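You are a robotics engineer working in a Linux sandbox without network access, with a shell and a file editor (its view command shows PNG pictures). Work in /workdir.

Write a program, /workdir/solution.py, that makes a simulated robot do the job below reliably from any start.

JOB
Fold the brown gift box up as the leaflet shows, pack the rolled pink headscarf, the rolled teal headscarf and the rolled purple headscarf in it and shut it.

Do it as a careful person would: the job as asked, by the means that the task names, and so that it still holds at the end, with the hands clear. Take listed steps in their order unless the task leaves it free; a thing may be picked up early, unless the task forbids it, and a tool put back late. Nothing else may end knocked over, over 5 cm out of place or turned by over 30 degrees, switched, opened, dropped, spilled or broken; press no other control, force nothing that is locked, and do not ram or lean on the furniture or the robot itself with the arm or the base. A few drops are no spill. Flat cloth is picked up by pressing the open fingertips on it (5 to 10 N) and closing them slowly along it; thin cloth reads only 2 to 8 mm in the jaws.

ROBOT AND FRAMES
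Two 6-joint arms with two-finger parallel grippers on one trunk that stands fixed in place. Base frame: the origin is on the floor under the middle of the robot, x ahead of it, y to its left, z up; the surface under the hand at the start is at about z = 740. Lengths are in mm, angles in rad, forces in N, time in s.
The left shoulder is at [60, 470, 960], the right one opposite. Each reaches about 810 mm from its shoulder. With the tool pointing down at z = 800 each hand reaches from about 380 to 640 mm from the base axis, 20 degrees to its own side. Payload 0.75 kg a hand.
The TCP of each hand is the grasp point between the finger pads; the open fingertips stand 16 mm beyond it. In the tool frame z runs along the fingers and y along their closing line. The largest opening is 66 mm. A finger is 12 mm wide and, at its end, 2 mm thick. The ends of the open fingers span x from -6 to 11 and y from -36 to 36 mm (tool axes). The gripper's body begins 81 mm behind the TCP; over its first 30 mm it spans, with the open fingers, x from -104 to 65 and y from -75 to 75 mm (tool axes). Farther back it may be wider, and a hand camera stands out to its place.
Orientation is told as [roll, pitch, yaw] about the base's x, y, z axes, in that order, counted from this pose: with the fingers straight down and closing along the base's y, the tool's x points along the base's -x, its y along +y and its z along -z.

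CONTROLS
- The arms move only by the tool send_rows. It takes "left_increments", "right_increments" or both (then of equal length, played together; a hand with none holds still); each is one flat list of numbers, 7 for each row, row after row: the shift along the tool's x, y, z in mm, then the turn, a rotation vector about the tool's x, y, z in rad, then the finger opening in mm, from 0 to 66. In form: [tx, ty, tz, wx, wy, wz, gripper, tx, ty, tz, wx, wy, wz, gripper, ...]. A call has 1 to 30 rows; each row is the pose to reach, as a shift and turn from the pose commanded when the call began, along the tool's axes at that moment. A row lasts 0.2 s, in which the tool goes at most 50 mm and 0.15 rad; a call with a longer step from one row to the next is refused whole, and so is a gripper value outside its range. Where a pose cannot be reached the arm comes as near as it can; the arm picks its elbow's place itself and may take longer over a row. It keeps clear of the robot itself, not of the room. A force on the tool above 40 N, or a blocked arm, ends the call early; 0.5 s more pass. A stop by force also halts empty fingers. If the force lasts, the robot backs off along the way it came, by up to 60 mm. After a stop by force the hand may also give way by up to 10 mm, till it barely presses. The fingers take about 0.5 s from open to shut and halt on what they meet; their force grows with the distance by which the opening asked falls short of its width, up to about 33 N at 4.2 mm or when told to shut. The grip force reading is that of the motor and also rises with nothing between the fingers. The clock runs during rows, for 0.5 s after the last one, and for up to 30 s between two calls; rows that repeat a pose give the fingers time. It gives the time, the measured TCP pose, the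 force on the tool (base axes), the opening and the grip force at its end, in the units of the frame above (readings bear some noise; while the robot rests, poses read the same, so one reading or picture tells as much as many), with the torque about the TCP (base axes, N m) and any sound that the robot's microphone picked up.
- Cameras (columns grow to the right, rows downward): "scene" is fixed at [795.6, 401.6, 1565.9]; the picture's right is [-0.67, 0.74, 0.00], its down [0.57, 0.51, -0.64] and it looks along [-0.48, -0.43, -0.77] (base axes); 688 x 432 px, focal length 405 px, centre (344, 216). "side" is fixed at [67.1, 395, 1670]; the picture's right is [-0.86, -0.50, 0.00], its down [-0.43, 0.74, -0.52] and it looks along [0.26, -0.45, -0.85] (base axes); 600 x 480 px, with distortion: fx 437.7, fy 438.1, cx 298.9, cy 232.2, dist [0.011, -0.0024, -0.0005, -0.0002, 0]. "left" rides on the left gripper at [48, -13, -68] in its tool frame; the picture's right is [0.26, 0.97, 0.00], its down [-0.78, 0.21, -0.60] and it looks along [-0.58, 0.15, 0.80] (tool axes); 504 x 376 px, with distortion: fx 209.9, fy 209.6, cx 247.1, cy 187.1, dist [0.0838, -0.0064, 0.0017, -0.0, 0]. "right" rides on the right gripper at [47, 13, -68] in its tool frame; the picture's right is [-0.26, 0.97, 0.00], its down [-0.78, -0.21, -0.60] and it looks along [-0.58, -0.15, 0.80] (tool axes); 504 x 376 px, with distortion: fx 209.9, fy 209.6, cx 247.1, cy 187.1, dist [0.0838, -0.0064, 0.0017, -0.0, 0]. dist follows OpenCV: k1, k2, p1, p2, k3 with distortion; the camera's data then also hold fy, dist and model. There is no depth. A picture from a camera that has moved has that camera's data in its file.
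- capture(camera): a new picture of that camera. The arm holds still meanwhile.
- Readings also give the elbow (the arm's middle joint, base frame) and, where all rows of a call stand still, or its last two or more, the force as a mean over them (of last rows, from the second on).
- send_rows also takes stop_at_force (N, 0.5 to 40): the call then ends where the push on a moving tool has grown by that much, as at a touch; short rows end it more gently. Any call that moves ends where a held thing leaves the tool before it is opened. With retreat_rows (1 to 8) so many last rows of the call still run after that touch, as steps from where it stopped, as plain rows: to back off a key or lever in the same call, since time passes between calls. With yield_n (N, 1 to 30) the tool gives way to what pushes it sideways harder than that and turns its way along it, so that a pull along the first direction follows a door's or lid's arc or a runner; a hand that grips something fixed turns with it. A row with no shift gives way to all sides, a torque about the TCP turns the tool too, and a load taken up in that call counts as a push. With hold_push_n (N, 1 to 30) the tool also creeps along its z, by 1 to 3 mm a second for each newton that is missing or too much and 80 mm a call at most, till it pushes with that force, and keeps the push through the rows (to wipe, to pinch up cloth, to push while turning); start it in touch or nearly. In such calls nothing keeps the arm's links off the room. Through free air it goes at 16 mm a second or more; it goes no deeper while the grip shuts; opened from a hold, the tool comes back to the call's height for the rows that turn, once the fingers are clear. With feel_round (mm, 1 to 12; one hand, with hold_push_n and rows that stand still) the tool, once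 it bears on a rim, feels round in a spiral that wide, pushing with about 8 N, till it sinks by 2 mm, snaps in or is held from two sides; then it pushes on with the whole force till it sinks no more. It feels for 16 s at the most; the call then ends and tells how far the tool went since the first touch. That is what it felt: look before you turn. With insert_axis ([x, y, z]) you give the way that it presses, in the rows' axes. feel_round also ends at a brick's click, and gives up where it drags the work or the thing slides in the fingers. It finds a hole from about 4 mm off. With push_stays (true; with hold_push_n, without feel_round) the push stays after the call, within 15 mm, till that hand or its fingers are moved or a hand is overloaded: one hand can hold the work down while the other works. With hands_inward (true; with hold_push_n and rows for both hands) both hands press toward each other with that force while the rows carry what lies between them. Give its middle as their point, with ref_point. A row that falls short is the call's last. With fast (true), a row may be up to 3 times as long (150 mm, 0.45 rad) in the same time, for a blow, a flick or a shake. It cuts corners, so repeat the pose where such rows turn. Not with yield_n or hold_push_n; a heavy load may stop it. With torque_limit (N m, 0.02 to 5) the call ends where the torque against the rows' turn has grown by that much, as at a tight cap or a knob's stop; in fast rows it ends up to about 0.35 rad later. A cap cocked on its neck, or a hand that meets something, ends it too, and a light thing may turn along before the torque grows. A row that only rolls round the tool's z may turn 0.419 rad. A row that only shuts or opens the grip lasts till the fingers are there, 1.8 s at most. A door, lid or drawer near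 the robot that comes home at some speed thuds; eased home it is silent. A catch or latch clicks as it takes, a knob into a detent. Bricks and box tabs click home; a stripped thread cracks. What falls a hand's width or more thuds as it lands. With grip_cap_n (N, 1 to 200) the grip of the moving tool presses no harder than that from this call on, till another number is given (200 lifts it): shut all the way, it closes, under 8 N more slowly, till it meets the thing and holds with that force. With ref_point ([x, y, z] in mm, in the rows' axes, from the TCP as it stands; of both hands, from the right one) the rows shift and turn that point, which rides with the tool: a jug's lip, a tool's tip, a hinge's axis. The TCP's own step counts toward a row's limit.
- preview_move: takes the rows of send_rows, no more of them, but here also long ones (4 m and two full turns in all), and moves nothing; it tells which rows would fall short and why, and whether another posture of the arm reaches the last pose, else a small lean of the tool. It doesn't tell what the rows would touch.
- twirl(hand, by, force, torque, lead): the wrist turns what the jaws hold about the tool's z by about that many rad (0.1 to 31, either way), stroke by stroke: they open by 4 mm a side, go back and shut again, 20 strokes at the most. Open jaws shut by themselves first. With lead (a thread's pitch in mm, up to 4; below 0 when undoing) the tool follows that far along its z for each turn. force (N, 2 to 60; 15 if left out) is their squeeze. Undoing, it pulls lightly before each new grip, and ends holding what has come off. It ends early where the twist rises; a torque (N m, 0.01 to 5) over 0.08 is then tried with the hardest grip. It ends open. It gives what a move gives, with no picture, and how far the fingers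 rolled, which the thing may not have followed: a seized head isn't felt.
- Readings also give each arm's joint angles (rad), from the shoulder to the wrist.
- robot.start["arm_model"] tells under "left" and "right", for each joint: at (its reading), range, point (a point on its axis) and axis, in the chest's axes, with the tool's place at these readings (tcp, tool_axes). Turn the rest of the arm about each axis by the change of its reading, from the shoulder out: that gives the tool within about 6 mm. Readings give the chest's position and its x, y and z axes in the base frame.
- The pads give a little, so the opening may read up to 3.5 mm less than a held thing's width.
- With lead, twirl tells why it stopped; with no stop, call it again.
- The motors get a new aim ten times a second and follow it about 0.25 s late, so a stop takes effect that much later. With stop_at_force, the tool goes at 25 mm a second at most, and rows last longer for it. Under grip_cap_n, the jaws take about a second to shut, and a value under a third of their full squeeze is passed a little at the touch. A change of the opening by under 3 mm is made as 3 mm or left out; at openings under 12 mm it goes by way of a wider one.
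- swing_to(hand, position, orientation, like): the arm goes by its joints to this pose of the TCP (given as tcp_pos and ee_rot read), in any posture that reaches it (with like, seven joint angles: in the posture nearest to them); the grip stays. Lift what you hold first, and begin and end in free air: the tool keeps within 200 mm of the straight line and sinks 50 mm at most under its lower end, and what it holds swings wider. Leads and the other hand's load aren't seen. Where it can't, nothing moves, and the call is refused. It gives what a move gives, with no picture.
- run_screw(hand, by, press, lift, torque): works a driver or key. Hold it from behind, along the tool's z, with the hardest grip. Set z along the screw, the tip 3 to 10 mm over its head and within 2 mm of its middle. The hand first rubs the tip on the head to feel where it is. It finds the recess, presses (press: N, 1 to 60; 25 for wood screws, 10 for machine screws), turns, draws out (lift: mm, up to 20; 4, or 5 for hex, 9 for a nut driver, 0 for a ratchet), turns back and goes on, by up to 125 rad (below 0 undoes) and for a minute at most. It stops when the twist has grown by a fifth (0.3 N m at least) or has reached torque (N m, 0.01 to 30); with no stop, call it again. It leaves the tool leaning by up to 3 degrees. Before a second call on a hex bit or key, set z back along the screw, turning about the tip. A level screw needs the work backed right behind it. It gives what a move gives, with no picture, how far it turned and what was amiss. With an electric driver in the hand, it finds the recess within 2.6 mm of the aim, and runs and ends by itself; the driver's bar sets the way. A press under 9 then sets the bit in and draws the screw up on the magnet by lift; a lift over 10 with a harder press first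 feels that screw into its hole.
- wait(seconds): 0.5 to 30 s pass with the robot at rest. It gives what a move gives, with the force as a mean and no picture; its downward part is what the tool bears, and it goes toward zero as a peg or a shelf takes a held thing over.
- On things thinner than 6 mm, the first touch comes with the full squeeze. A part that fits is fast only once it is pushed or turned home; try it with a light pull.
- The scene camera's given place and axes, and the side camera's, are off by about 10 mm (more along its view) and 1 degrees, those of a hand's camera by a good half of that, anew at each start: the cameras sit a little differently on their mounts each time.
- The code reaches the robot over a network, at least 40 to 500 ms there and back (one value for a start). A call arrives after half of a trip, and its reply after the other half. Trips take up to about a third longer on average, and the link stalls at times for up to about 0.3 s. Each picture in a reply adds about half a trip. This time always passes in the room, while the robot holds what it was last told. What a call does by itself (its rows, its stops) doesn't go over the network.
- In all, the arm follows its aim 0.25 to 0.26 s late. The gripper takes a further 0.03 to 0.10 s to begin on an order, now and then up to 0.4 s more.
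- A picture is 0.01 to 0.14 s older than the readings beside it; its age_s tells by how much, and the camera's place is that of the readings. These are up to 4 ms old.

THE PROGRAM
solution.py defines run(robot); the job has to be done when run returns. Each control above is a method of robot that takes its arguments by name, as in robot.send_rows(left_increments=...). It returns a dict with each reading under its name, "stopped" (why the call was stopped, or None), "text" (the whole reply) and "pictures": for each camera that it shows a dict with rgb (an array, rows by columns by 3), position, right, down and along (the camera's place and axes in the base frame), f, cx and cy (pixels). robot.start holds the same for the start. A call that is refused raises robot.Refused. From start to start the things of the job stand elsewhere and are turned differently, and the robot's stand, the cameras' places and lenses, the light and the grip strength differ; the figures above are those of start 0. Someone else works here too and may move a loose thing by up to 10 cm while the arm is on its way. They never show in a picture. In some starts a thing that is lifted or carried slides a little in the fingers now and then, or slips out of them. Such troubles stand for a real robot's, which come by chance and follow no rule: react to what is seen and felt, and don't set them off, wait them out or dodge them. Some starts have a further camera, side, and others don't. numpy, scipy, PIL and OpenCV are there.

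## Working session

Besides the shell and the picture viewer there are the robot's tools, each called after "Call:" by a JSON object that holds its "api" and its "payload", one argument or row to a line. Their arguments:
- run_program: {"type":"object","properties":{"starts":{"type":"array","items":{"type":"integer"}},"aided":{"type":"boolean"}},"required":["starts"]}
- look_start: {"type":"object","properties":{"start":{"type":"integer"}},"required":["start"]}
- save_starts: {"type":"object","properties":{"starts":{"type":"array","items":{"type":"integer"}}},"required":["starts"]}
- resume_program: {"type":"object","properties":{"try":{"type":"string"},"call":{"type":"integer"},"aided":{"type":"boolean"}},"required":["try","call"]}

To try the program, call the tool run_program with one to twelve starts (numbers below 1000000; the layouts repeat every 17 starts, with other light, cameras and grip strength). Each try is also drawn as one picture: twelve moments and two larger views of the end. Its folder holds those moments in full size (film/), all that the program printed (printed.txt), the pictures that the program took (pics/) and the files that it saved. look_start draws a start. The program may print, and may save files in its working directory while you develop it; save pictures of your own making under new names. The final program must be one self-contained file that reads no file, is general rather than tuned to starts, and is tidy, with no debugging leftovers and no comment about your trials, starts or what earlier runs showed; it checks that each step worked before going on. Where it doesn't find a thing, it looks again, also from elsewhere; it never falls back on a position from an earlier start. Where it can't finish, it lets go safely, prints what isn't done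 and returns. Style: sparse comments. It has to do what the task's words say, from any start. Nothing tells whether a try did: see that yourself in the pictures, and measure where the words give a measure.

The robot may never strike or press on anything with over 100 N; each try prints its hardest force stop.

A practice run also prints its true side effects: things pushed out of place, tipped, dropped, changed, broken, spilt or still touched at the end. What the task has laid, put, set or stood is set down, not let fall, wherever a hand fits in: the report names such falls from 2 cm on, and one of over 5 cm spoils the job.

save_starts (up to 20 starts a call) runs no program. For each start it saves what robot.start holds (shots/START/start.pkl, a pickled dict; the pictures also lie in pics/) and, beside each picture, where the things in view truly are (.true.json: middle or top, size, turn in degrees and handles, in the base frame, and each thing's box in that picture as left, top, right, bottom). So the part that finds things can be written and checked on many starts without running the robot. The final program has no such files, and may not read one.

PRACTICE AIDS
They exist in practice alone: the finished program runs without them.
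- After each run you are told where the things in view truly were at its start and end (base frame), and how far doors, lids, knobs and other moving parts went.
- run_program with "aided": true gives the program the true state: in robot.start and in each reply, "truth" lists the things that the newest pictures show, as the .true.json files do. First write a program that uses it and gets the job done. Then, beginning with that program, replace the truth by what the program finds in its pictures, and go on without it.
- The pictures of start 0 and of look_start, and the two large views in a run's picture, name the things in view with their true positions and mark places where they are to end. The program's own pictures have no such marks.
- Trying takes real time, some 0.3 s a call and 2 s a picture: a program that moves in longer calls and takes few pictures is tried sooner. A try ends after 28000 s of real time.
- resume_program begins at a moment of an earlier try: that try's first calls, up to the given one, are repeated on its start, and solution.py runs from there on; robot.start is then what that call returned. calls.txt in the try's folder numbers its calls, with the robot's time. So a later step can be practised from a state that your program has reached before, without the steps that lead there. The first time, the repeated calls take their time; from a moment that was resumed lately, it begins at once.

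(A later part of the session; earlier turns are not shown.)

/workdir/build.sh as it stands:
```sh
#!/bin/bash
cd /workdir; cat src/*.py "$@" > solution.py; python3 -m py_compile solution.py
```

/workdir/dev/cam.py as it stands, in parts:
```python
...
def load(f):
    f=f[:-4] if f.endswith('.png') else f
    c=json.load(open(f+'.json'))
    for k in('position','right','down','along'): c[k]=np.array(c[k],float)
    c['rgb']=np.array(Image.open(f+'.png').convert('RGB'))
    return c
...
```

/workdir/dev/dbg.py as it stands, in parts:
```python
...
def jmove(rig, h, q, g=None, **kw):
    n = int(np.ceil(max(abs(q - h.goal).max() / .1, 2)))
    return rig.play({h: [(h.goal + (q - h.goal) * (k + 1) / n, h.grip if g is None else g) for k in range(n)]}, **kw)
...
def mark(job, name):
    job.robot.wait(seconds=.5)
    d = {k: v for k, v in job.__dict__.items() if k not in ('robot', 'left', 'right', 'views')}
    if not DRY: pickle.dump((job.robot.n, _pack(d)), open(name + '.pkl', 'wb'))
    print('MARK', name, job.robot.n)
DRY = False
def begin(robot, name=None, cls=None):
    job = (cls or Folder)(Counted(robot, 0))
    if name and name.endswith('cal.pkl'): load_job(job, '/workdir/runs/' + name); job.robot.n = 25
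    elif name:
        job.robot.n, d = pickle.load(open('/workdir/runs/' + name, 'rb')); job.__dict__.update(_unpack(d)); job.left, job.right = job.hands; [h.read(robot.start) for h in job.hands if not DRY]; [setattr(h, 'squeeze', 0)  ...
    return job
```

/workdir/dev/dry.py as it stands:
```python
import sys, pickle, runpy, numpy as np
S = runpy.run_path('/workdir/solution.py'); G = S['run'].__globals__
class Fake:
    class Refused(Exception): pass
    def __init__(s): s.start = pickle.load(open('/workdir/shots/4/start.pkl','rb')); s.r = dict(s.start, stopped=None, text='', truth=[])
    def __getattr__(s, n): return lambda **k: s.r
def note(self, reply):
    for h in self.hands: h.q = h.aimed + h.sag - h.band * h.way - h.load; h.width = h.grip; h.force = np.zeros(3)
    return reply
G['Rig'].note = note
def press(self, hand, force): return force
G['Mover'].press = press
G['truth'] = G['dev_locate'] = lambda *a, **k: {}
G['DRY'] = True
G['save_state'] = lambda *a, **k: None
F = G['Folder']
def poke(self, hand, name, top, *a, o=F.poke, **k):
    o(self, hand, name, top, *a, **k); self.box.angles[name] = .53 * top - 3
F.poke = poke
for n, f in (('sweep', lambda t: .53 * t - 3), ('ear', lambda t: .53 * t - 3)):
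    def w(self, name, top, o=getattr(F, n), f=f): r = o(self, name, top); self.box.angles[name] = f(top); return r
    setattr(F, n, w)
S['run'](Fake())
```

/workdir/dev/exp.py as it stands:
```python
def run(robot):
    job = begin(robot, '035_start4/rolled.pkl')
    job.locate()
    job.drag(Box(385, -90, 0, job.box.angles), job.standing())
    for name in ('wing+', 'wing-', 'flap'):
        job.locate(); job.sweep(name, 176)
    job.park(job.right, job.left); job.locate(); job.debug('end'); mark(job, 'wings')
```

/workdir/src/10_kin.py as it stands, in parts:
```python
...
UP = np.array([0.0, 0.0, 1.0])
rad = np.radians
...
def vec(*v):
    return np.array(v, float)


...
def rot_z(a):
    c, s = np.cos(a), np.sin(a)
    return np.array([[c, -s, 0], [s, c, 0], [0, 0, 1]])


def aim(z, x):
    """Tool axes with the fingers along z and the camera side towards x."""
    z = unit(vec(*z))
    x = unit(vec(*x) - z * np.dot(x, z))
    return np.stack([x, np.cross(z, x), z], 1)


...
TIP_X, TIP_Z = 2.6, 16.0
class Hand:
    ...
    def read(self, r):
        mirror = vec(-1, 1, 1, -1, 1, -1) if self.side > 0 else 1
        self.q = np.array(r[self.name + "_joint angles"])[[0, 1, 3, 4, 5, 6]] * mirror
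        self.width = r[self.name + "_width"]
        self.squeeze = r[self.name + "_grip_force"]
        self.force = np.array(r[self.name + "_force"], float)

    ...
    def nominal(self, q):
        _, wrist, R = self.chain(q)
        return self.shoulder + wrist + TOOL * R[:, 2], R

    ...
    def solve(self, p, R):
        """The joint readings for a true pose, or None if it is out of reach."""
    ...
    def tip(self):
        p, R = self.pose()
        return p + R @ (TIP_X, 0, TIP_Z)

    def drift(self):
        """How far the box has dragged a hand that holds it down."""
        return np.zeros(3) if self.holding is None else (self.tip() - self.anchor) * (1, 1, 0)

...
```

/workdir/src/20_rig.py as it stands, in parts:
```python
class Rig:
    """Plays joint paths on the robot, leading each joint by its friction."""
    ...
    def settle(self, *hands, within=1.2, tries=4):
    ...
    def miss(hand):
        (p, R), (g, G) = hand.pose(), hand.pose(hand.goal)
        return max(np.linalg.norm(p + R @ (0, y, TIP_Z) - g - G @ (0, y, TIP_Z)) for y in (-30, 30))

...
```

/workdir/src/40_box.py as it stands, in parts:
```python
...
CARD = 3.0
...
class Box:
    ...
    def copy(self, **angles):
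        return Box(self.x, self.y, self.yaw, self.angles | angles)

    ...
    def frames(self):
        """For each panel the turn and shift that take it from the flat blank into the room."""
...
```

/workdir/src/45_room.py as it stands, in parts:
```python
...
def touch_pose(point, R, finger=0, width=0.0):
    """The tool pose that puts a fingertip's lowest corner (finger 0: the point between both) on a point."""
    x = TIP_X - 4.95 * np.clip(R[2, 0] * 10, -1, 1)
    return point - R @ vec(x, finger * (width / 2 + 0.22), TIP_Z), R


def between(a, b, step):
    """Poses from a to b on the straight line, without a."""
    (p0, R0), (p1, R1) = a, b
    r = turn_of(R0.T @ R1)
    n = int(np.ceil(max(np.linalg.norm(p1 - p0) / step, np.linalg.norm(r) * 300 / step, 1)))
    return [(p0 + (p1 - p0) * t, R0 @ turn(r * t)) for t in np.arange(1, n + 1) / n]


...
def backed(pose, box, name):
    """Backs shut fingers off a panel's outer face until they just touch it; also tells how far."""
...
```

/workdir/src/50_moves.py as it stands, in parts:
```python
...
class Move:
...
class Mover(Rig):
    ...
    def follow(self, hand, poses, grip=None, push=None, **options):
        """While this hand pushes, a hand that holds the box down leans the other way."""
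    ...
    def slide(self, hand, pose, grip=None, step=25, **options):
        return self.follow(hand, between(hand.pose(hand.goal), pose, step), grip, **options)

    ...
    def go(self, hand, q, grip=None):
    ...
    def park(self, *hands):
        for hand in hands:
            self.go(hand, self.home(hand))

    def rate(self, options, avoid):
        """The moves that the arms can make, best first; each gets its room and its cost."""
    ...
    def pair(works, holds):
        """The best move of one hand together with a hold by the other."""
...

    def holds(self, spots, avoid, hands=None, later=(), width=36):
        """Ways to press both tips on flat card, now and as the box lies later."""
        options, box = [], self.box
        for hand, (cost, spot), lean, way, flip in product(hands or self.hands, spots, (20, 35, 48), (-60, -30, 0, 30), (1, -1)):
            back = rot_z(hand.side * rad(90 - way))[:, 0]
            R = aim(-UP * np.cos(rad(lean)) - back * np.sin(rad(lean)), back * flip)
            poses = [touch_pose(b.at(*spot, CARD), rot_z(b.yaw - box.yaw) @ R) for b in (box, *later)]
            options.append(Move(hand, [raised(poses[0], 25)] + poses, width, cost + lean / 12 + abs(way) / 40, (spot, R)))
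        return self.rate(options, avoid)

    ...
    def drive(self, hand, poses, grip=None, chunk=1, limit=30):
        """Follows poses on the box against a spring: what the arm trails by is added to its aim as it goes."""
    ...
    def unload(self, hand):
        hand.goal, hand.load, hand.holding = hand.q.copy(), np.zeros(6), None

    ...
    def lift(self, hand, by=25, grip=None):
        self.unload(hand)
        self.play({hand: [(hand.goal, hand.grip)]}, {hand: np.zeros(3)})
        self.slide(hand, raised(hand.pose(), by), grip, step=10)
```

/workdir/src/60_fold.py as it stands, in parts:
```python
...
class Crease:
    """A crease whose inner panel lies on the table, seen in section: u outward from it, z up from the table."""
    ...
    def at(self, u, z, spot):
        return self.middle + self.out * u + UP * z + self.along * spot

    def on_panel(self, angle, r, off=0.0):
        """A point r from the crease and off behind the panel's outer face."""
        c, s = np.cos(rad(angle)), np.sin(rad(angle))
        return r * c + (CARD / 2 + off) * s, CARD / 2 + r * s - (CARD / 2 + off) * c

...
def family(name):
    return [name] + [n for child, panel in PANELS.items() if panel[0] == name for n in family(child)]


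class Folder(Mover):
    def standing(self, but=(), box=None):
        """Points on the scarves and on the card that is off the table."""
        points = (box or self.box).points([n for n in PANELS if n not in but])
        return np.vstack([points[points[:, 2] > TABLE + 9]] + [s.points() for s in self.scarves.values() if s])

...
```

View /tmp/m.png

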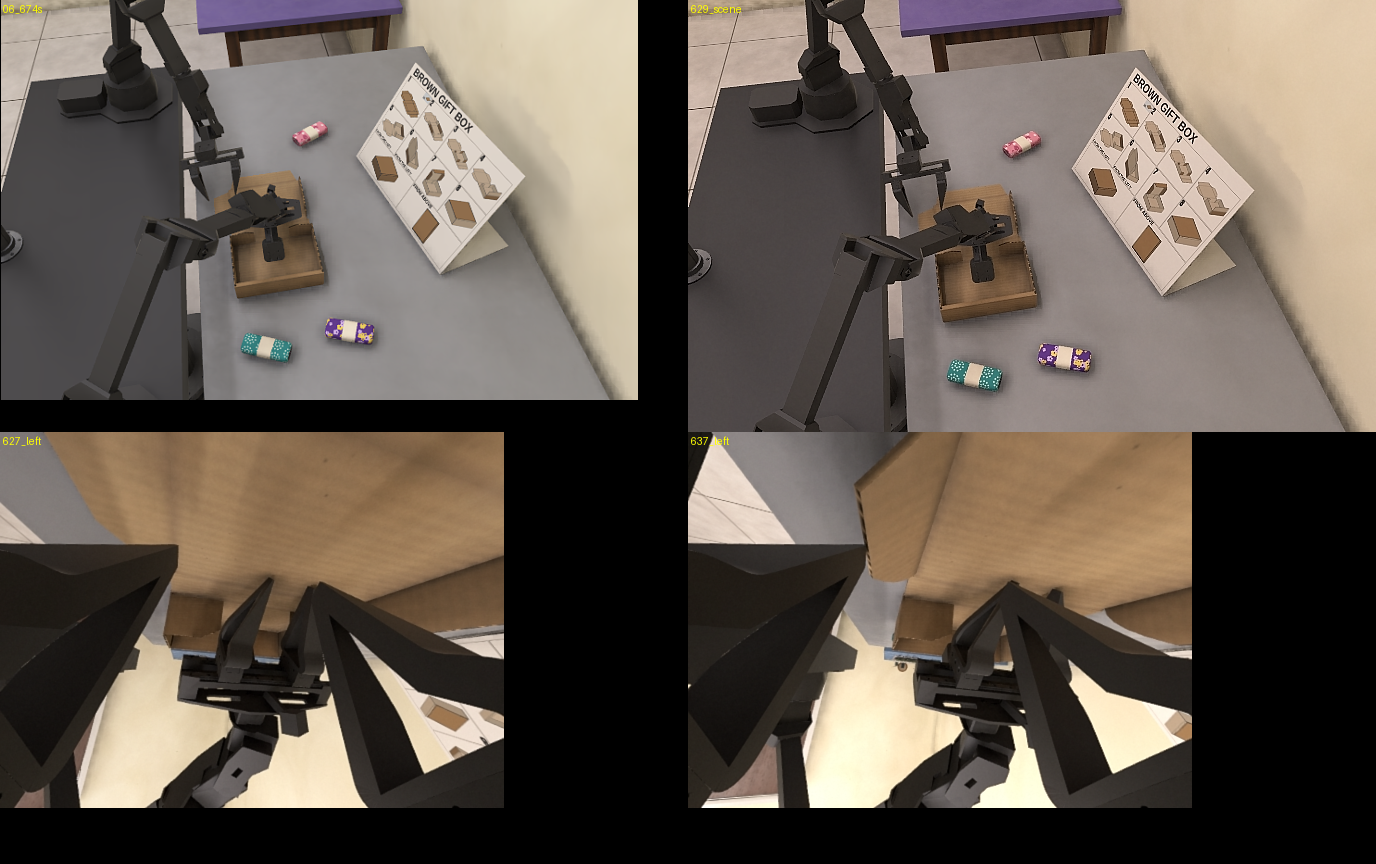

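```bash
cd /workdir && python3 - <<'E'
import re
s=open('src/50_moves.py').read()
s=s.replace('def holds(self, spots, avoid, hands=None, later=(), width=36):','def holds(self, spots, avoid, hands=None, later=(), width=36, height=CARD):')
s=s.replace('poses = [touch_pose(b.at(*spot, CARD), rot_z(b.yaw - box.yaw) @ R) for b in (box, *later)]','poses = [touch_pose(b.at(*spot, height), rot_z(b.yaw - box.yaw) @ R) for b in (box, *later)]')
open('src/50_moves.py','w').write(s)
d=open('dev/dbg.py').read()
d+='''
_note = Rig.note
def _lognote(self, reply):
    _note(self, reply)
    if not DRY:
        with open('log.txt', 'a') as f:
            f.write(f"{getattr(self.robot, 'n', 0)} t{reply['time']:.0f} " + ' | '.join(f"{h.name[0]} tip{h.tip()} m{self.miss(h):.1f} F{h.force} w{h.width:.1f} g{h.squeeze:.0f} q5={h.q[4]:.2f}" for h in self.hands) + f" {reply['stopped'] or ''}\\n")
    return reply
Rig.note = _lognote
'''
open('dev/dbg.py','w').write(d)
open('src/70_lid.py','w').write('''

# ---------------------------------------------------------------- the lid

def on_card(box, name, x, y, R):
    """The pose in which shut fingers touch a panel's outer face."""
    F, t = box.frames()[name]
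    return backed(touch_pose(F @ vec(x, y, 0) + t, R), box, name)[0]


class Closer(Folder):
    def swung(self, angle):
        """The box with its lid turned by so much from flat: the back wall goes first."""
        back = min(max(0.6 * angle, angle - 9), 90)
        return self.box.copy(back=back, lid=angle - back)

    def lid_poses(self, R, angles):
        return [on_card(self.swung(a), "lid", 0, np.interp(a, (55, 110, 180), (244, 218, 225)), R) for a in angles]

    def lid_moves(self, angles):
        options = []
        for lean, way, flip in product((40, 48, 55), (-20, 0, 20, 40), (1, -1)):
            back = self.box.R @ rot_z(rad(90 + way))[:, 0]
            R = aim(-UP * np.cos(rad(lean)) - back * np.sin(rad(lean)), back * flip)
            options.append(Move(self.left, self.lid_poses(R, angles), 0, abs(way) / 10 + abs(lean - 48) / 4, R))
        return options

    def hoist(self, R):
        """The fingertips press on the foot of the standing flap and take the lid up by friction."""
        hand, crease = self.left, Crease(self.box, "back")
        corner = vec(TIP_X + 4.95 * np.sign(R[2, 0]), 0, TIP_Z)
        low = 9.9 * abs(R[2, 0])
        pose = lambda u, z: (crease.at(u, z, 0) - R @ corner, R)
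        force = lambda u, z: crease.out * u + UP * z
        rim, angles = crease.width + CARD / 2, np.linspace(0, 36, 13)
        self.go(hand, hand.solve(*pose(rim + 20, 45)), 0)
        self.slide(hand, pose(rim + 7, low + 2.5), step=8)
        self.settle(hand, within=2)
        self.follow(hand, [pose(rim + u, low + 2.5) for u in (4, 1, 0, 0, 0)], push=[force(u, 0) for u in (0, -2, -5, -8, -9)])
        self.debug("touch", hand)
        arc = [pose(*crease.on_panel(a, rim, -low - 2.5)) for a in angles]
        self.follow(hand, arc, push=[force(*rot_z(rad(a))[:2, :2] @ (-9, min(3, a / 4))) for a in angles])
        self.debug("hoisted", hand, None, ("scene",))
        self.unload(hand)
        self.follow(hand, arc[-2:-7:-1], push=[force(*rot_z(rad(a))[:2, :2] @ (-f, 0)) for a, f in zip(angles[-2:-7:-1], (8, 7, 5, 3, 1))])
        self.slide(hand, pose(rim + 20, 45), step=8)

    def push_lid(self, R, top):
        hand, rest = self.left, self.box.angles["back"] + self.box.angles["lid"]
        poses = self.lid_poses(R, np.linspace(rest - 3, top, int((top - rest) / 5) + 2))
        start = poses[0][0] + self.box.way(0, 28, 0), R
        if np.linalg.norm(hand.pose()[0] - start[0]) > 50:
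            self.go(hand, hand.solve(*start), 0)
        self.slide(hand, start, step=10)
        self.slide(hand, poses[0], step=8)
        self.drive(hand, poses, chunk=4, limit=18)
        return poses

    def raise_back(self):
        swept = np.vstack([self.standing(box=self.swung(a)) for a in (0, 50, 80, 110)])
        works = self.rate(self.lid_moves((14, 50, 105)), self.standing(family("back")))
        score, work, hold = self.pair(works, self.holds([((30 - y) / 15, (0, y)) for y in (-10, 10, 30)], swept, [self.right]))
        self.hold(hold, 20)
        self.debug(f"back {score:.0f} {work.how[:, 2]} {hold.how[0]}", hold.hand)
        for _ in range(3):
            if self.box.angles["back"] + self.box.angles["lid"] < 9:
                self.hoist(work.how)
                self.locate()
                hold.hand.anchor = hold.hand.tip()
        poses = self.push_lid(work.how, 108)
        self.debug("up", self.left, None, ("scene",))
        self.unload(self.left)
        self.follow(self.left, [pose for pose, a in zip(poses[::-1], range(14))])
        self.slide(self.left, (self.left.pose()[0] + self.box.way(0, 35, 0), work.how), step=10)
        self.lift(hold.hand, 25)

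    def close(self):
        left, right = self.hands
        swept = np.vstack([self.standing(family("front"), self.swung(a)) for a in (100, 125, 145)])
        works = self.rate(self.lid_moves((45, 90, 130, 160, 180)), self.standing(family("back") + family("front")))
        holds = self.holds([(0, (0, -68.5))], swept, [right], width=0, height=52)
        score, work, hold = self.pair(works, [m for m in holds if m.how[1][2, 2] > -0.7])
        self.hold(hold, 16)
        self.debug(f"close {score:.0f} {work.how[:, 2]} {hold.how[1][:, 2]}", right)
        self.push_lid(work.how, 100)
        self.debug("100", left, None, ("scene",))
        for angles in ((105, 110, 115, 120), (125, 130, 135, 140), (145, 150, 154)):
            self.drive(left, self.lid_poses(work.how, angles), chunk=4)
            self.debug(f"{angles[-1]}", left, None, ("scene", "right"))
        shift = right.drift()
        self.box.x, self.box.y = self.box.x + shift[0], self.box.y + shift[1]
        self.lift(right, 12)
        self.drive(left, self.lid_poses(work.how, (156, 158)))
        self.debug("158", left, None, ("scene", "right"))
        flap = lambda lid, angle: on_card(self.swung(lid).copy(flap=angle), "flap", 0, 252.7 + 22, hold.how[1])
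        self.slide(right, flap(158, 80), step=5)
        self.drive(right, [flap(158, a) for a in (90, 100, 108)])
        self.debug("flap", right, None, ("scene", "right"))
        for a in (161, 164, 167):
            self.drive(left, self.lid_poses(work.how, (a,)))
            self.debug(f"{a}", left, None, ("scene", "right"))
        self.unload(right)
        self.slide(right, (right.pose()[0] + self.box.way(0, -35, 15), hold.how[1]), step=8)
        for angles in ((170, 173, 176), (178, 180)):
            self.drive(left, self.lid_poses(work.how, angles))
            self.debug(f"{angles[-1]}" + self.heard, left, None, ("scene", "right"))
        left.load = left.load * 0
        self.press(left, -UP * 15)
        self.debug("pressed" + self.heard, left, None, ("scene", "right"))
        self.lift(left, 60)
        self.debug("free", left, None, ("scene", "right"))
''')
open('dev/exp.py','w').write('''def run(robot):
    job = begin(robot, '036_start4/wings.pkl', Closer); job.heard = ''
    job.locate()
    job.raise_back()
    job.park(job.right, job.left); job.locate(); job.debug('end'); mark(job, 'back')
    if DRY: job.box.angles.update(back=47)
    job.close()
    job.park(job.right, job.left); job.locate(); job.debug('end')
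''')
d=open('dev/dry.py').read()
d=d.replace("S['run'](Fake())","""if 'Closer' in G:
    def hoist(self, R, o=G['Closer'].hoist): o(self, R); self.box.angles['back'] = 14
    G['Closer'].hoist = hoist
S['run'](Fake())""")
open('dev/dry.py','w').write(d)
E
./build.sh dev/dbg.py dev/exp.py && python3 dev/dry.py
```

```text
back 2 [-0.  -0.7 -0.7] (0, -10) w36.0/36 g0 F[0. 0. 0.] None None  {}
touch w0.0/0 g0 F[0. 0. 0.] d[-24.   -3.4] H[0. 0. 0.] None None  {}
hoisted w0.0/0 g0 F[0. 0. 0.] d[-24.   -3.4] H[0. 0. 0.] None None  {}
up w0.0/0 g0 F[0. 0. 0.] d[ 0.7 -1.3] H[0. 0. 0.] None None  {}
end None None  {}
MARK back 682
close 9 [-0.  -0.7 -0.7] [-0.   0.7 -0.7] w0.0/0 g0 F[0. 0. 0.] None None  {}
100 w0.0/0 g0 F[0. 0. 0.] d[-12.4  -9.2] H[0. 0. 0.] None None  {}
120 w0.0/0 g0 F[0. 0. 0.] d[-12.4  -9.2] H[0. 0. 0.] None None  {}
140 w0.0/0 g0 F[0. 0. 0.] d[-12.4  -9.2] H[0. 0. 0.] None None  {}
154 w0.0/0 g0 F[0. 0. 0.] d[-12.4  -9.2] H[0. 0. 0.] None None  {}
158 w0.0/0 g0 F[0. 0. 0.] None None  {}
flap w0.0/0 g0 F[0. 0. 0.] None None  {}
161 w0.0/0 g0 F[0. 0. 0.] None None  {}
164 w0.0/0 g0 F[0. 0. 0.] None None  {}
167 w0.0/0 g0 F[0. 0. 0.] None None  {}
176 w0.0/0 g0 F[0. 0. 0.] None None  {}
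180 w0.0/0 g0 F[0. 0. 0.] None None  {}
pressed w0.0/0 g0 F[0. 0. 0.] None None  {}
free w0.0/0 g0 F[0. 0. 0.] None None  {}
end None None  {}
```

Call:
{"api": "resume_program", "payload": {
  "try": "036_start4",
  "call": 655,
  "aided": true
}}

```text
start 4: the program crashed; ended at 859 s after 75 calls; force stops 11, the hardest at 69 N; side effects: scarf box front is still touched; scarf box flap is still touched; picture: runs/037_start4/film.png
truly, at the start (base frame, mm): brown gift box middle [401.0, -42.0, 741.0], turned 0.0 degrees; rolled pink headscarf middle [529.0, 325.0, 752.0], turned 117.0 degrees; brown gift box inside top [401.0, -40.0, 743.0], turned 0.0 degrees; rolled teal headscarf middle [333.0, -296.0, 752.0], turned -114.0 degrees; rolled purple headscarf middle [509.0, -291.0, 752.0], turned -111.0 degrees; brown gift box left back ear middle [280.0, 53.0, 741.0], turned to 0.0 degrees (shut 90.0, open 0.0); brown gift box left lid wing middle [290.0, 147.0, 741.0], turned to 0.0 degrees (shut 90.0, open 0.0); brown gift box inner wall middle [401.0, -192.0, 741.0], turned to -0.0 degrees (shut 90.0, open 0.0); brown gift box wall top middle [401.0, -165.0, 741.0], turned to -0.0 degrees (shut 90.0, open 0.0); brown gift box left side middle [280.0, -42.0, 741.0], turned to 0.0 degrees (shut 90.0, open 0.0); brown gift box front wall middle [401.0, -137.0, 741.0], turned to -0.0 degrees (shut 90.0, open 0.0); brown gift box back wall middle [401.0, 54.0, 741.0], turned to -0.0 degrees (shut 90.0, open 0.0); brown gift box left front ear middle [281.0, -139.0, 741.0], turned to -0.0 degrees (shut 90.0, open 0.0); brown gift box lid middle [400.0, 145.0, 741.0], turned to -0.0 degrees (shut 90.0, open 0.0); brown gift box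 lid flap middle [400.0, 231.0, 741.0], turned to 0.0 degrees (shut 90.0, open 0.0); brown gift box right front ear middle [522.0, -139.0, 741.0], turned to -0.0 degrees (shut 90.0, open 0.0)
truly, at the end (base frame, mm): brown gift box middle [414.0, -141.0, 741.0], turned -2.0 degrees; rolled pink headscarf middle [529.0, 325.0, 752.0], turned 117.0 degrees; brown gift box inside top [414.0, -139.0, 743.0], turned -2.0 degrees; rolled teal headscarf middle [333.0, -296.0, 752.0], turned -114.0 degrees; rolled purple headscarf middle [509.0, -291.0, 752.0], turned -111.0 degrees; brown gift box lid flap middle [422.0, 92.0, 744.0], turned to 171.3 degrees (shut 90.0, open 0.0); brown gift box lid middle [421.0, 45.0, 741.0], turned to -0.0 degrees (shut 90.0, open 0.0); brown gift box wall top middle [412.0, -210.0, 789.0], turned to 94.8 degrees (shut 90.0, open 0.0); brown gift box front wall middle [412.0, -213.0, 766.0], turned to 89.5 degrees (shut 90.0, open 0.0); brown gift box inner wall middle [412.0, -206.0, 765.0], turned to 84.3 degrees (shut 90.0, open 0.0); brown gift box left lid wing middle [330.0, 51.0, 760.0], turned to 93.7 degrees (shut 90.0, open 0.0); brown gift box left side middle [318.0, -138.0, 766.0], turned to 89.8 degrees (shut 90.0, open 0.0); brown gift box right lid wing middle [513.0, 45.0, 760.0], turned to 89.4 degrees (shut 90.0, open 0.0); brown gift box back wall middle [418.0, -45.0, 741.0], turned to -0.0 degrees (shut 90.0, open 0.0); brown gift box left back ear middle [347.0, -67.0, 766.0], turned to 83.6 degrees (shut 90.0, open 0.0); brown gift box right side middle [510.0, -145.0, 766.0], turned to 90.3 degrees (shut 90.0, open 0.0)
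truly, parts that move: brown gift box left back ear turns from 90 (shut) to 0 (open) degrees: 0 at the start, 0 to 83.9 on the way, 83.6 at the end; brown gift box left lid wing turns from 90 (shut) to 0 (open) degrees: 0 at the start, 0 to 172 on the way, 93.7 at the end; brown gift box inner wall turns from 90 (shut) to 0 (open) degrees: -0 at the start, -0 to 98.1 on the way, 84.3 at the end; brown gift box wall top turns from 90 (shut) to 0 (open) degrees: -0 at the start, -0 to 94.9 on the way, 94.8 at the end; brown gift box left side turns from 90 (shut) to 0 (open) degrees: 0 at the start, 0 to 89.8 on the way, 89.8 at the end; brown gift box front wall turns from 90 (shut) to 0 (open) degrees: -0 at the start, -0 to 89.5 on the way, 89.5 at the end; brown gift box back wall turns from 90 (shut) to 0 (open) degrees: -0 at the start, -3.3 to 0.1 on the way, -0 at the end; brown gift box left front ear turns from 90 (shut) to 0 (open) degrees: -0 at the start, -0 to -0 on the way, -0 at the end
 7 [ 0.2 -0.7 -0.7] [-0.   0.7 -0.7] w0.0/0 g20 F[ 0.5  1.4 13.5] [376.0, -144.0, 742.0] -2.0  {}
  TROUBLE ['stops so far: 9, the hardest at 69 N', 'stopped in row 29 (left hand): the force on the tool passed its limit at 46 N (the readings are from after the stop); the commanded pose is now the me']
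  TROUBLE ['stops so far: 10, the hardest at 69 N', 'stopped in row 8 (left hand): the force on the tool passed its limit at 51 N (the readings are from after the stop); the commanded pose is now the mea']
  TROUBLE ['stops so far: 11, the hardest at 69 N', 'stopped in row 8 (left hand): the force on the tool passed its limit at 45 N (the readings are from after the stop); the commanded pose is now the mea']
  TROUBLE ['stops so far: 12, the hardest at 69 N', 'stopped in row 3 (left hand): the force on the tool passed its limit at 58 N (the readings are from after the stop); the commanded pose is now the mea']
100 w0.0/0 g0 F[-0.2  0.3  1.3] d[-4.  -5.6] H[ 0.4 -0.4  1.4] [414.0, -141.0, 741.0] -2.0  {'flap': 171.4}
Traceback (most recent call last):
  File "solution.py", line 1341, in run
    job.close()
    ~~~~~~~~~^^
  File "solution.py", line 1176, in close
    self.drive(left, self.lid_poses(work.how, angles), chunk=4)
    ~~~~~~~~~~^^^^^^^^^^^^^^^^^^^^^^^^^^^^^^^^^^^^^^^^^^^^^^^^^
  File "solution.py", line 804, in drive
    if not self.play(paths, push) or np.linalg.norm(hand.force) > limit:
           ~~~~~~~~~^^^^^^^^^^^^^
  File "solution.py", line 180, in play
    if not self.stream({h: list(zip(aims[h], [grip for _, grip in paths[h]])) for h in paths}, options):
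           ~~~~~~~~~~~^^^^^^^^^^^^^^^^^^^^^^^^^^^^^^^^^^^^^^^^^^^^^^^^^^^^^^^^^^^^^^^^^^^^^^^^^^^^^^^^^
  File "solution.py", line 211, in stream
    reply = self.note(self.robot.send_rows(**args, **options))
                      ~~~~~~~~~~~~~~~~~~~~^^^^^^^^^^^^^^^^^^^
  File "solution.py", line 1301, in call
    def call(**k): s.n += 1; return getattr(s.r, name)(**k)
                                    ~~~~~~~~~~~~~~~~~~^^^^^
Refused: row 6 steps farther than a row can; nothing moved
```

```bash
cd /workdir && cut -c1-170 runs/037_start4/printed.txt | head -24; cut -c1-190 runs/037_start4/log.txt | head -32
```

```text
  TROUBLE ['stops so far: 4, the hardest at 48 N', 'stopped in row 2 (right hand): the force on the tool passed its limit at 45 N (the readings are from after the stop); 
back 2 [-0.  -0.7 -0.7] (0, -10) w36.1/36 g1 F[-2.5 -4.7 31. ] [376.0, -102.0, 741.0] 0.0  {'inner': 84.3, 'top': 94.9}
touch w0.0/0 g18 F[-1.1  3.1  0.7] d[0.6 0.5] H[-1.7 -7.4 20.9] [376.0, -102.0, 741.0] 0.0  {'flap': 110.3}
hoisted w0.0/0 g18 F[ 0.7  0.5 -2.4] d[0.4 0.4] H[-2.4 -5.8 19.6] [376.0, -102.0, 741.0] 0.0  {'flap': 95.0}
touch w0.0/0 g18 F[-0.5  5.4 -0.4] d[-0.1 -0.2] H[-1.  -7.9 24.4] [376.0, -102.0, 741.0] 0.0  {'flap': 119.3}
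hoisted w0.0/0 g18 F[-0.5 -0.4 -1.8] d[-0.5 -0.1] H[-1.1 -6.3 19.6] [376.0, -102.0, 741.0] 0.0  {'flap': 95.0}
touch w0.0/0 g18 F[-0.7  4.7 -0.3] d[-0.8  0.4] H[-1.3 -9.4 21.8] [376.0, -102.0, 741.0] 0.0  {'flap': 123.4}
hoisted w0.0/0 g19 F[-0.8  0.4 -1.7] d[-0.8  0.5] H[-1.3 -4.1 20.9] [376.0, -102.0, 741.0] 0.0  {'flap': 95.0}
  TROUBLE ['stops so far: 5, the hardest at 64 N', 'stopped in row 6 (left hand): the force on the tool passed its limit at 64 N (the readings are from after the stop); t
  TROUBLE ['stops so far: 6, the hardest at 64 N', 'stopped in row 4 (left hand): the force on the tool passed its limit at 57 N (the readings are from after the stop); t
  TROUBLE ['stops so far: 7, the hardest at 64 N', 'stopped in row 3 (left hand): the force on the tool passed its limit at 58 N (the readings are from after the stop); t
  TROUBLE ['stops so far: 8, the hardest at 69 N', 'stopped in row 3 (left hand): the force on the tool passed its limit at 69 N (the readings are from after the stop); t
up w0.0/0 g0 F[-0.9  0.9  4.4] d[-1.4 -0.4] H[-0.2 -0.3  0.6] [376.0, -102.0, 741.0] 0.0  {}
end [375.0, -144.0, 742.0] -2.0  {}
MARK back 718
close 7 [ 0.2 -0.7 -0.7] [-0.   0.7 -0.7] w0.0/0 g20 F[ 0.5  1.4 13.5] [376.0, -144.0, 742.0] -2.0  {}
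  TROUBLE ['stops so far: 9, the hardest at 69 N', 'stopped in row 29 (left hand): the force on the tool passed its limit at 46 N (the readings are from after the stop); 
  TROUBLE ['stops so far: 10, the hardest at 69 N', 'stopped in row 8 (left hand): the force on the tool passed its limit at 51 N (the readings are from after the stop); 
  TROUBLE ['stops so far: 11, the hardest at 69 N', 'stopped in row 8 (left hand): the force on the tool passed its limit at 45 N (the readings are from after the stop); 
  TROUBLE ['stops so far: 12, the hardest at 69 N', 'stopped in row 3 (left hand): the force on the tool passed its limit at 58 N (the readings are from after the stop); 
100 w0.0/0 g0 F[-0.2  0.3  1.3] d[-4.  -5.6] H[ 0.4 -0.4  1.4] [414.0, -141.0, 741.0] -2.0  {'flap': 171.4}
Traceback (most recent call last):
659 t766 l tip[295.7 390.6 950.1] m33.3 F[ 0.9 -1.5  1.1] w27.7 g0 q5=1.22 | r tip[ 384.6 -104.   771.4] m363.8 F[-1.2 -2.1  0.8] w36.1 g0 q5=0.59 
660 t767 l tip[295.7 390.6 950.1] m33.3 F[ 1.7 -0.8 -0.2] w27.7 g0 q5=1.22 | r tip[386.7 -98.3 755.6] m16.6 F[-2.6 -0.3  8.8] w36.1 g0 q5=0.58 
661 t769 l tip[296.1 391.  950.1] m33.6 F[1.2 1.3 0.3] w27.7 g0 q5=1.22 | r tip[ 382.6 -103.6  745.8] m1.9 F[-0.2 -0.4  1.7] w36.1 g0 q5=0.58 stopped in row 2 (right hand): the force on the 
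662 t770 l tip[296.1 391.  950.1] m33.6 F[1.4 0.3 0.3] w27.7 g0 q5=1.22 | r tip[ 382.9 -104.4  745.9] m1.0 F[ 1.9  2.7 31.7] w36.1 g0 q5=0.58 
663 t771 l tip[296.1 390.9 950.6] m33.2 F[ 0.9 -0.1 -0.3] w27.7 g0 q5=1.22 | r tip[ 383.2 -104.2  745.5] m1.0 F[-2.5 -4.7 31. ] w36.1 g1 q5=0.58 
665 t776 l tip[371.  165.3 781.4] m325.9 F[-2.   1.4  1.4] w0.0 g18 q5=0.86 | r tip[ 383.2 -104.2  745.5] m1.0 F[-4.6 -5.9 31.5] w36.1 g1 q5=0.58 
666 t778 l tip[368.8 151.1 750.5] m48.5 F[-1.   2.5  1.6] w0.0 g18 q5=0.83 | r tip[ 383.2 -104.2  745.5] m1.0 F[-5.  -6.8 32.9] w36.1 g1 q5=0.58 
667 t779 l tip[372.4 153.5 749.9] m20.9 F[ 1.6 -1.9 -2.7] w0.0 g18 q5=0.82 | r tip[ 383.2 -104.2  745.5] m1.0 F[-4.2 -5.7 32.1] w36.1 g1 q5=0.58 
668 t780 l tip[374.7 157.7 749.5] m16.2 F[ 1.  -1.  -2.1] w0.0 g18 q5=0.82 | r tip[ 383.2 -104.2  745.5] m1.0 F[-5.1 -5.8 32.3] w36.1 g1 q5=0.58 
669 t780 l tip[380.1 160.1 749.6] m11.0 F[ 1.2 -0.1 -1.6] w0.0 g18 q5=0.80 | r tip[ 383.9 -103.7  746. ] m1.4 F[-4.  -5.9 31.6] w36.1 g1 q5=0.58 
670 t781 l tip[384.7 164.  748.3] m5.3 F[-0.3 -0.2 -0.6] w0.0 g18 q5=0.79 | r tip[ 383.9 -103.7  746. ] m1.4 F[-4.  -5.9 31.9] w36.1 g1 q5=0.58 
671 t782 l tip[380.  148.6 750. ] m20.2 F[-1.1  3.1  0.7] w0.0 g18 q5=0.78 | r tip[ 383.8 -103.7  746.3] m1.3 F[-1.7 -7.4 20.9] w36.1 g0 q5=0.58 
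673 t786 l tip[380.3 120.9 850.3] m111.5 F[ 0.7  0.5 -2.4] w0.0 g18 q5=0.75 | r tip[ 383.6 -103.8  745.8] m1.1 F[-2.4 -5.8 19.6] w36.1 g0 q5=0.58 
675 t788 l tip[388.5 150.7 807.1] m53.9 F[ 1.  -1.2  1.7] w0.0 g18 q5=0.77 | r tip[ 383.3 -103.5  746. ] m0.8 F[ 0.6  0.2 21.8] w36.1 g0 q5=0.58 
676 t789 l tip[383.7 178.2 778.6] m47.7 F[-0.5 -0.1  0.7] w0.0 g18 q5=0.81 | r tip[ 383.3 -103.5  746. ] m0.8 F[ 0.8  1.3 21. ] w36.1 g0 q5=0.58 
680 t791 l tip[385.2 173.3 781.7] m7.7 F[ 0.3 -0.2 -1.4] w0.0 g18 q5=0.78 | r tip[ 383.3 -103.4  746.1] m0.8 F[ 0.5  0.2 21.6] w36.1 g0 q5=0.58 
681 t792 l tip[382.  157.8 748.2] m36.8 F[-1.7  1.5  2.6] w0.0 g18 q5=0.77 | r tip[ 383.3 -103.4  746.1] m0.8 F[ 1.1  1.  21.3] w36.1 g0 q5=0.58 
682 t793 l tip[384.6 159.7 745.5] m1.3 F[-2.1  0.5  1. ] w0.0 g18 q5=0.77 | r tip[ 383.3 -103.4  746.1] m0.8 F[ 0.   1.3 20.8] w36.1 g0 q5=0.58 
683 t795 l tip[383.7 148.2 746.5] m11.6 F[-0.5  5.4 -0.4] w0.0 g18 q5=0.75 | r tip[ 383.2 -103.7  745.8] m0.6 F[-1.  -7.9 24.4] w36.1 g0 q5=0.58 
685 t798 l tip[383.  113.8 852.1] m113.4 F[-0.5 -0.4 -1.8] w0.0 g18 q5=0.72 | r tip[ 382.8 -103.6  745.8] m0.2 F[-1.1 -6.3 19.6] w36.1 g1 q5=0.58 
687 t800 l tip[388.1 144.1 810.8] m52.3 F[0.1 0.  0.7] w0.0 g18 q5=0.74 | r tip[ 383.3 -103.4  746.1] m0.8 F[-2.4 -3.  22.4] w36.1 g0 q5=0.58 
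688 t801 l tip[387.  175.8 779.8] m50.3 F[ 0.6 -1.3  0.7] w0.0 g18 q5=0.79 | r tip[ 384.1 -103.9  746.2] m1.6 F[-0.4 -1.9 24.2] w36.1 g0 q5=0.58 
692 t803 l tip[385.3 174.2 778.8] m3.4 F[ 0.2  0.4 -2.9] w0.0 g18 q5=0.78 | r tip[ 384.2 -103.7  746.3] m1.7 F[-0.7 -1.5 23.5] w36.1 g0 q5=0.58 
693 t804 l tip[383.5 158.5 745.8] m38.4 F[-1.6  0.6  1.5] w0.0 g18 q5=0.76 | r tip[ 384.2 -103.7  746.3] m1.7 F[-0.4 -1.5 22. ] w36.1 g0 q5=0.58 
694 t806 l tip[382.4 146.7 748.2] m13.3 F[-0.7  4.7 -0.3] w0.0 g18 q5=0.75 | r tip[ 383.3 -103.5  746. ] m0.7 F[-1.3 -9.4 21.8] w36.1 g0 q5=0.58 
696 t809 l tip[382.4 113.3 853.3] m114.8 F[-0.8  0.4 -1.7] w0.0 g19 q5=0.73 | r tip[ 383.3 -103.4  746.1] m0.8 F[-1.3 -4.1 20.9] w36.1 g0 q5=0.58 
698 t811 l tip[388.8 143.8 811.2] m52.8 F[1.2 0.2 0.5] w0.0 g18 q5=0.74 | r tip[ 383.4 -103.2  746.2] m1.0 F[ 0.6 -0.6 20.1] w36.1 g0 q5=0.58 
699 t813 l tip[385.6 174.1 779.7] m48.6 F[ 0.7 -0.7  1.5] w0.0 g18 q5=0.79 | r tip[ 383.5 -102.9  746.5] m1.4 F[ 1.1  1.  21. ] w36.1 g0 q5=0.58 
703 t814 l tip[385.  162.9 744.5] m38.3 F[ 0.3 -2.   2.6] w0.0 g0 q5=0.80 | r tip[ 383.1 -103.5  745.7] m0.6 F[-1.5 -0.9  2.9] w36.1 g0 q5=0.58 stopped in row 6 (left hand): the force on the
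704 t816 l tip[386.  162.8 745. ] m1.3 F[-2.3  1.3  3.7] w0.0 g0 q5=0.82 | r tip[ 382.9 -103.4  745.8] m0.4 F[-1.3 -0.9  2.1] w35.8 g0 q5=0.59 stopped in row 4 (left hand): the force on the 
705 t817 l tip[386.3 162.9 745.3] m0.5 F[-1.6  1.   1.7] w0.0 g0 q5=0.82 | r tip[ 382.9 -103.4  745.8] m0.4 F[-0.5  0.2  1. ] w35.8 g0 q5=0.59 stopped in row 3 (left hand): the force on the 
706 t818 l tip[386.1 162.6 745. ] m0.8 F[-0.9  0.9  4.4] w0.0 g0 q5=0.83 | r tip[ 382.1 -103.3  745.9] m0.7 F[-0.2 -0.3  0.6] w36.1 g0 q5=0.59 stopped in row 3 (left hand): the force on the 
```

View /workdir/runs/037_start4/film.png

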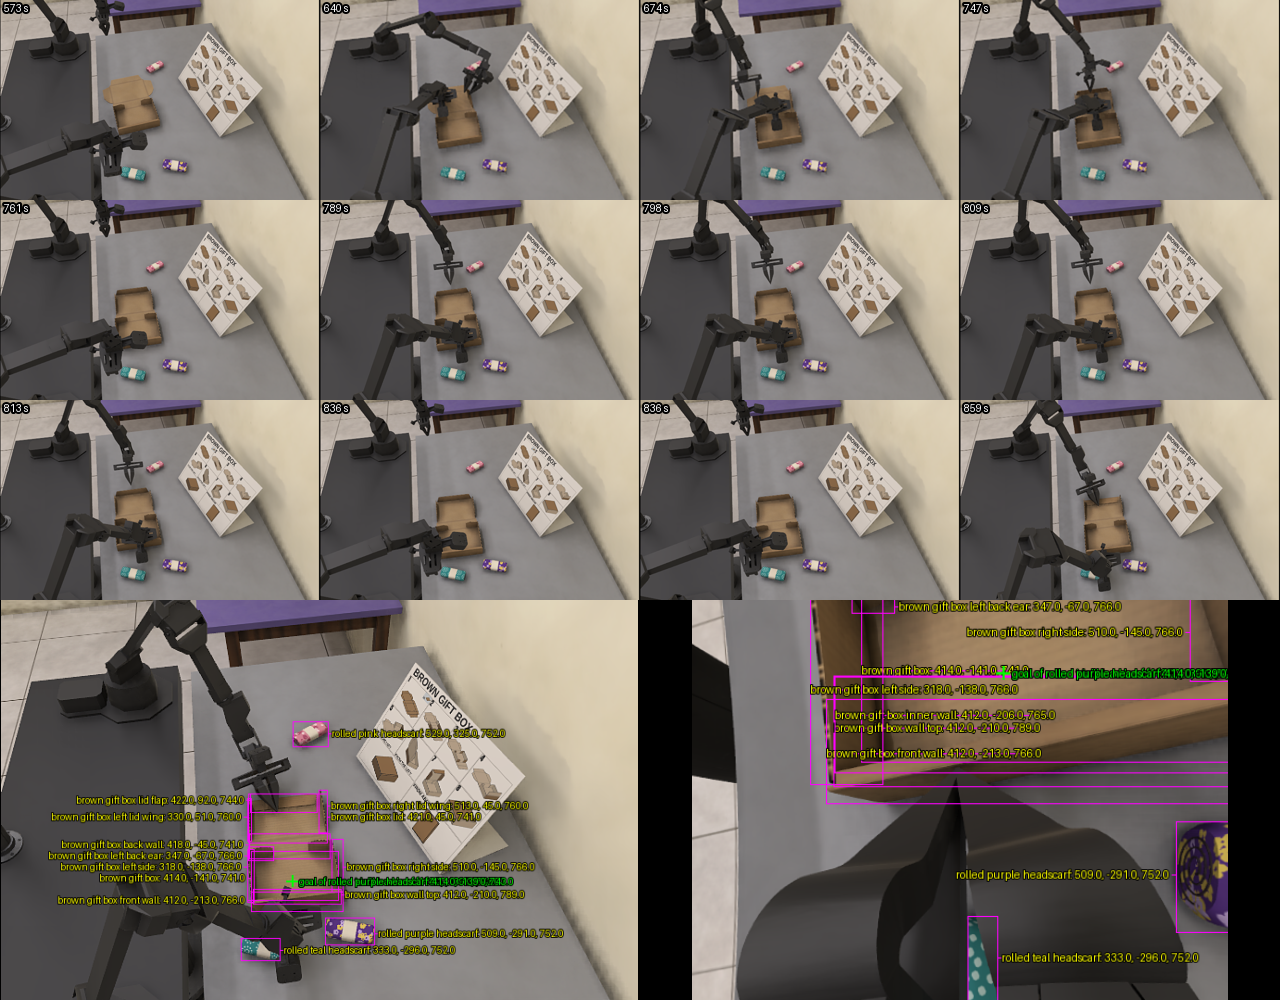

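```bash
cd /workdir && grep -h "stopped in row" runs/037_start4/log.txt | sed 's/.*stopped in/stopped in/' | sort | uniq | head -3; grep -rh "commanded pose" runs/0[0-2]*/printed.txt | sed 's/.*\(commanded pose[^]]*\).*/\1/' | cut -c1-260 | sort | uniq -c | sort -rn | head; python3 - <<'E'
import pickle,numpy as np
np.set_printoptions(precision=1,suppress=True)
for f in ('028_start4/sides','028_start4/ears','029_start4/top','035_start4/rolled','036_start4/wings'):
    n,d=pickle.load(open(f'runs/{f}.pkl','rb'))
    print(f,[ (h['d']['sag']*1e3, (h['d']['q']-h['d']['aimed'])*1e3) for h in d['hands']])
E
```

```text
stopped in row 2 (right hand): the force on the tool passed its limit at 45 N (the readings are from after the stop); the commanded pose is now the measured one
stopped in row 29 (left hand): the force on the tool passed its limit at 46 N (the readings are from after the stop); the commanded pose is now the measured one
stopped in row 3 (left hand): the force on the tool passed its limit at 58 N (the readings are from after the stop); the commanded pose is now the measured one
      9 commanded pose is now the me'
      3 commanded pose now lies on the row's line, as far along as the tool got"
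      2 commanded pose is now the measured one'
      1 commanded pose is now the mea'
028_start4/sides [(array([ -0.1,  17.4, -27.7,   3.3,  26.8,  33.5]), array([ -2. ,  27.9, -31.9,  -2.1,  23.5,  44.7])), (array([ -0.1,   7.2,  -2.5, -10.3,   8.2,   2.9]), array([-0.1, 17.8,  1.2, -6.7, 10. , -3.4]))]
028_start4/ears [(array([  1.7,  22.2, -37.3, -14.5,  23.2,  49. ]), array([  1.9,  33.3, -24.4, -20. ,  21.9,  58.6])), (array([ -4.7,  16.3, -13.8,  -5.4,   9.4,   4.4]), array([  3.4,  39. , -38.9,  -3.4,  12.3,   3.2]))]
029_start4/top [(array([  4. ,   6.7, -30.8,  -8.5,  22.7,  34.8]), array([ 11.1, -48.7, -31.9, -33.3,  18.8,  38.4])), (array([-10.1,   7.6,  -1.4,  -8.5,   7.1,  -0.5]), array([-10.2,  19.2,   6.1,  -4. ,   8.5, -10.7]))]
035_start4/rolled [(array([ 18.9, -17.3, -25.6, -32.5,  17.9,  58.8]), array([104.7, -34.3,   6.2, -92.7, -77.9, 131.3])), (array([-12.9,   1.9,   4.2,  -6.8,  -2.3,  -3.7]), array([-10.8,  -1.5,   1.5,  -3. ,   0.6, -10.7]))]
036_start4/wings [(array([  35.2,  -41. ,  -63.8, -116.3,   12. ,  112.5]), array([  96.1,  -34.4,   13. , -106.4, -117.7,  118.6])), (array([-17.8,   4.5,   4.8,  -7.9,   5.7,  -7.8]), array([-15.1,   0.1,  -5.1,   2.1,   3.8,  -9.8]))]
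```

```bash
cd /workdir && cat > dev/exp.py <<'E'
def show(job, tag):
    print(tag, [(h.q - h.aimed) * 1e3 for h in job.hands], job.left.force, job.right.force)
def sync(job, h, q):
    p, R = h.nominal(q)
    rpy = Rotation.from_matrix(R @ np.diag([-1, 1, -1])).as_euler('xyz')
    r = job.note(job.robot.swing_to(hand=h.name, position=[float(x) for x in p], orientation=[float(x) for x in rpy]))
    h.aimed = q.copy(); h.goal = q.copy(); h.sag = np.zeros(6)
    return r
def run(robot):
    job = begin(robot, '036_start4/wings.pkl', Closer); job.heard = ''
    print(robot.preview_move(left_increments=[0, 0, 0, 0, 0, 0, 30])['text'])
    show(job, 'start')
    t = robot.start['time']
    r = sync(job, job.left, job.left.q.copy()); show(job, 'sync'); print(r['time'] - t, r['text'][-300:])
    sync(job, job.right, job.right.q.copy()); show(job, 'sync')
    L = job.left
    R = aim((0, -.3, -1), (-1, 0, 0))
    for p in ((300, 300, 900), (400, 220, 850), (300, 250, 800)):
        L.sag *= 0; jmove(job, L, L.solve(vec(*p), R)); show(job, 'free')
    L.sag *= 0; job.follow(L, between(L.pose(), (vec(300, 250, 700), R), 6)); show(job, 'stop')
    q = L.q.copy(); qr = job.right.q.copy(); job.note(job.robot.wait(seconds=1)); print((L.q - q) * 1e3, (job.right.q - qr) * 1e3)
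    L.aimed = q.copy(); L.sag *= 0; job.right.aimed = qr
    for p in ((300, 250, 800), (400, 220, 850), (300, 300, 900)):
        L.sag *= 0; jmove(job, L, L.solve(vec(*p), R)); show(job, 'free')
    sync(job, L, L.aimed); show(job, 'sync')
    sync(job, job.right, job.right.aimed); show(job, 'sync')
    for p in ((300, 250, 800), (400, 220, 850), (300, 300, 900)):
        L.sag *= 0; jmove(job, L, L.solve(vec(*p), R)); show(job, 'free')
E
./build.sh dev/dbg.py dev/exp.py
```

```text
(no output)
```

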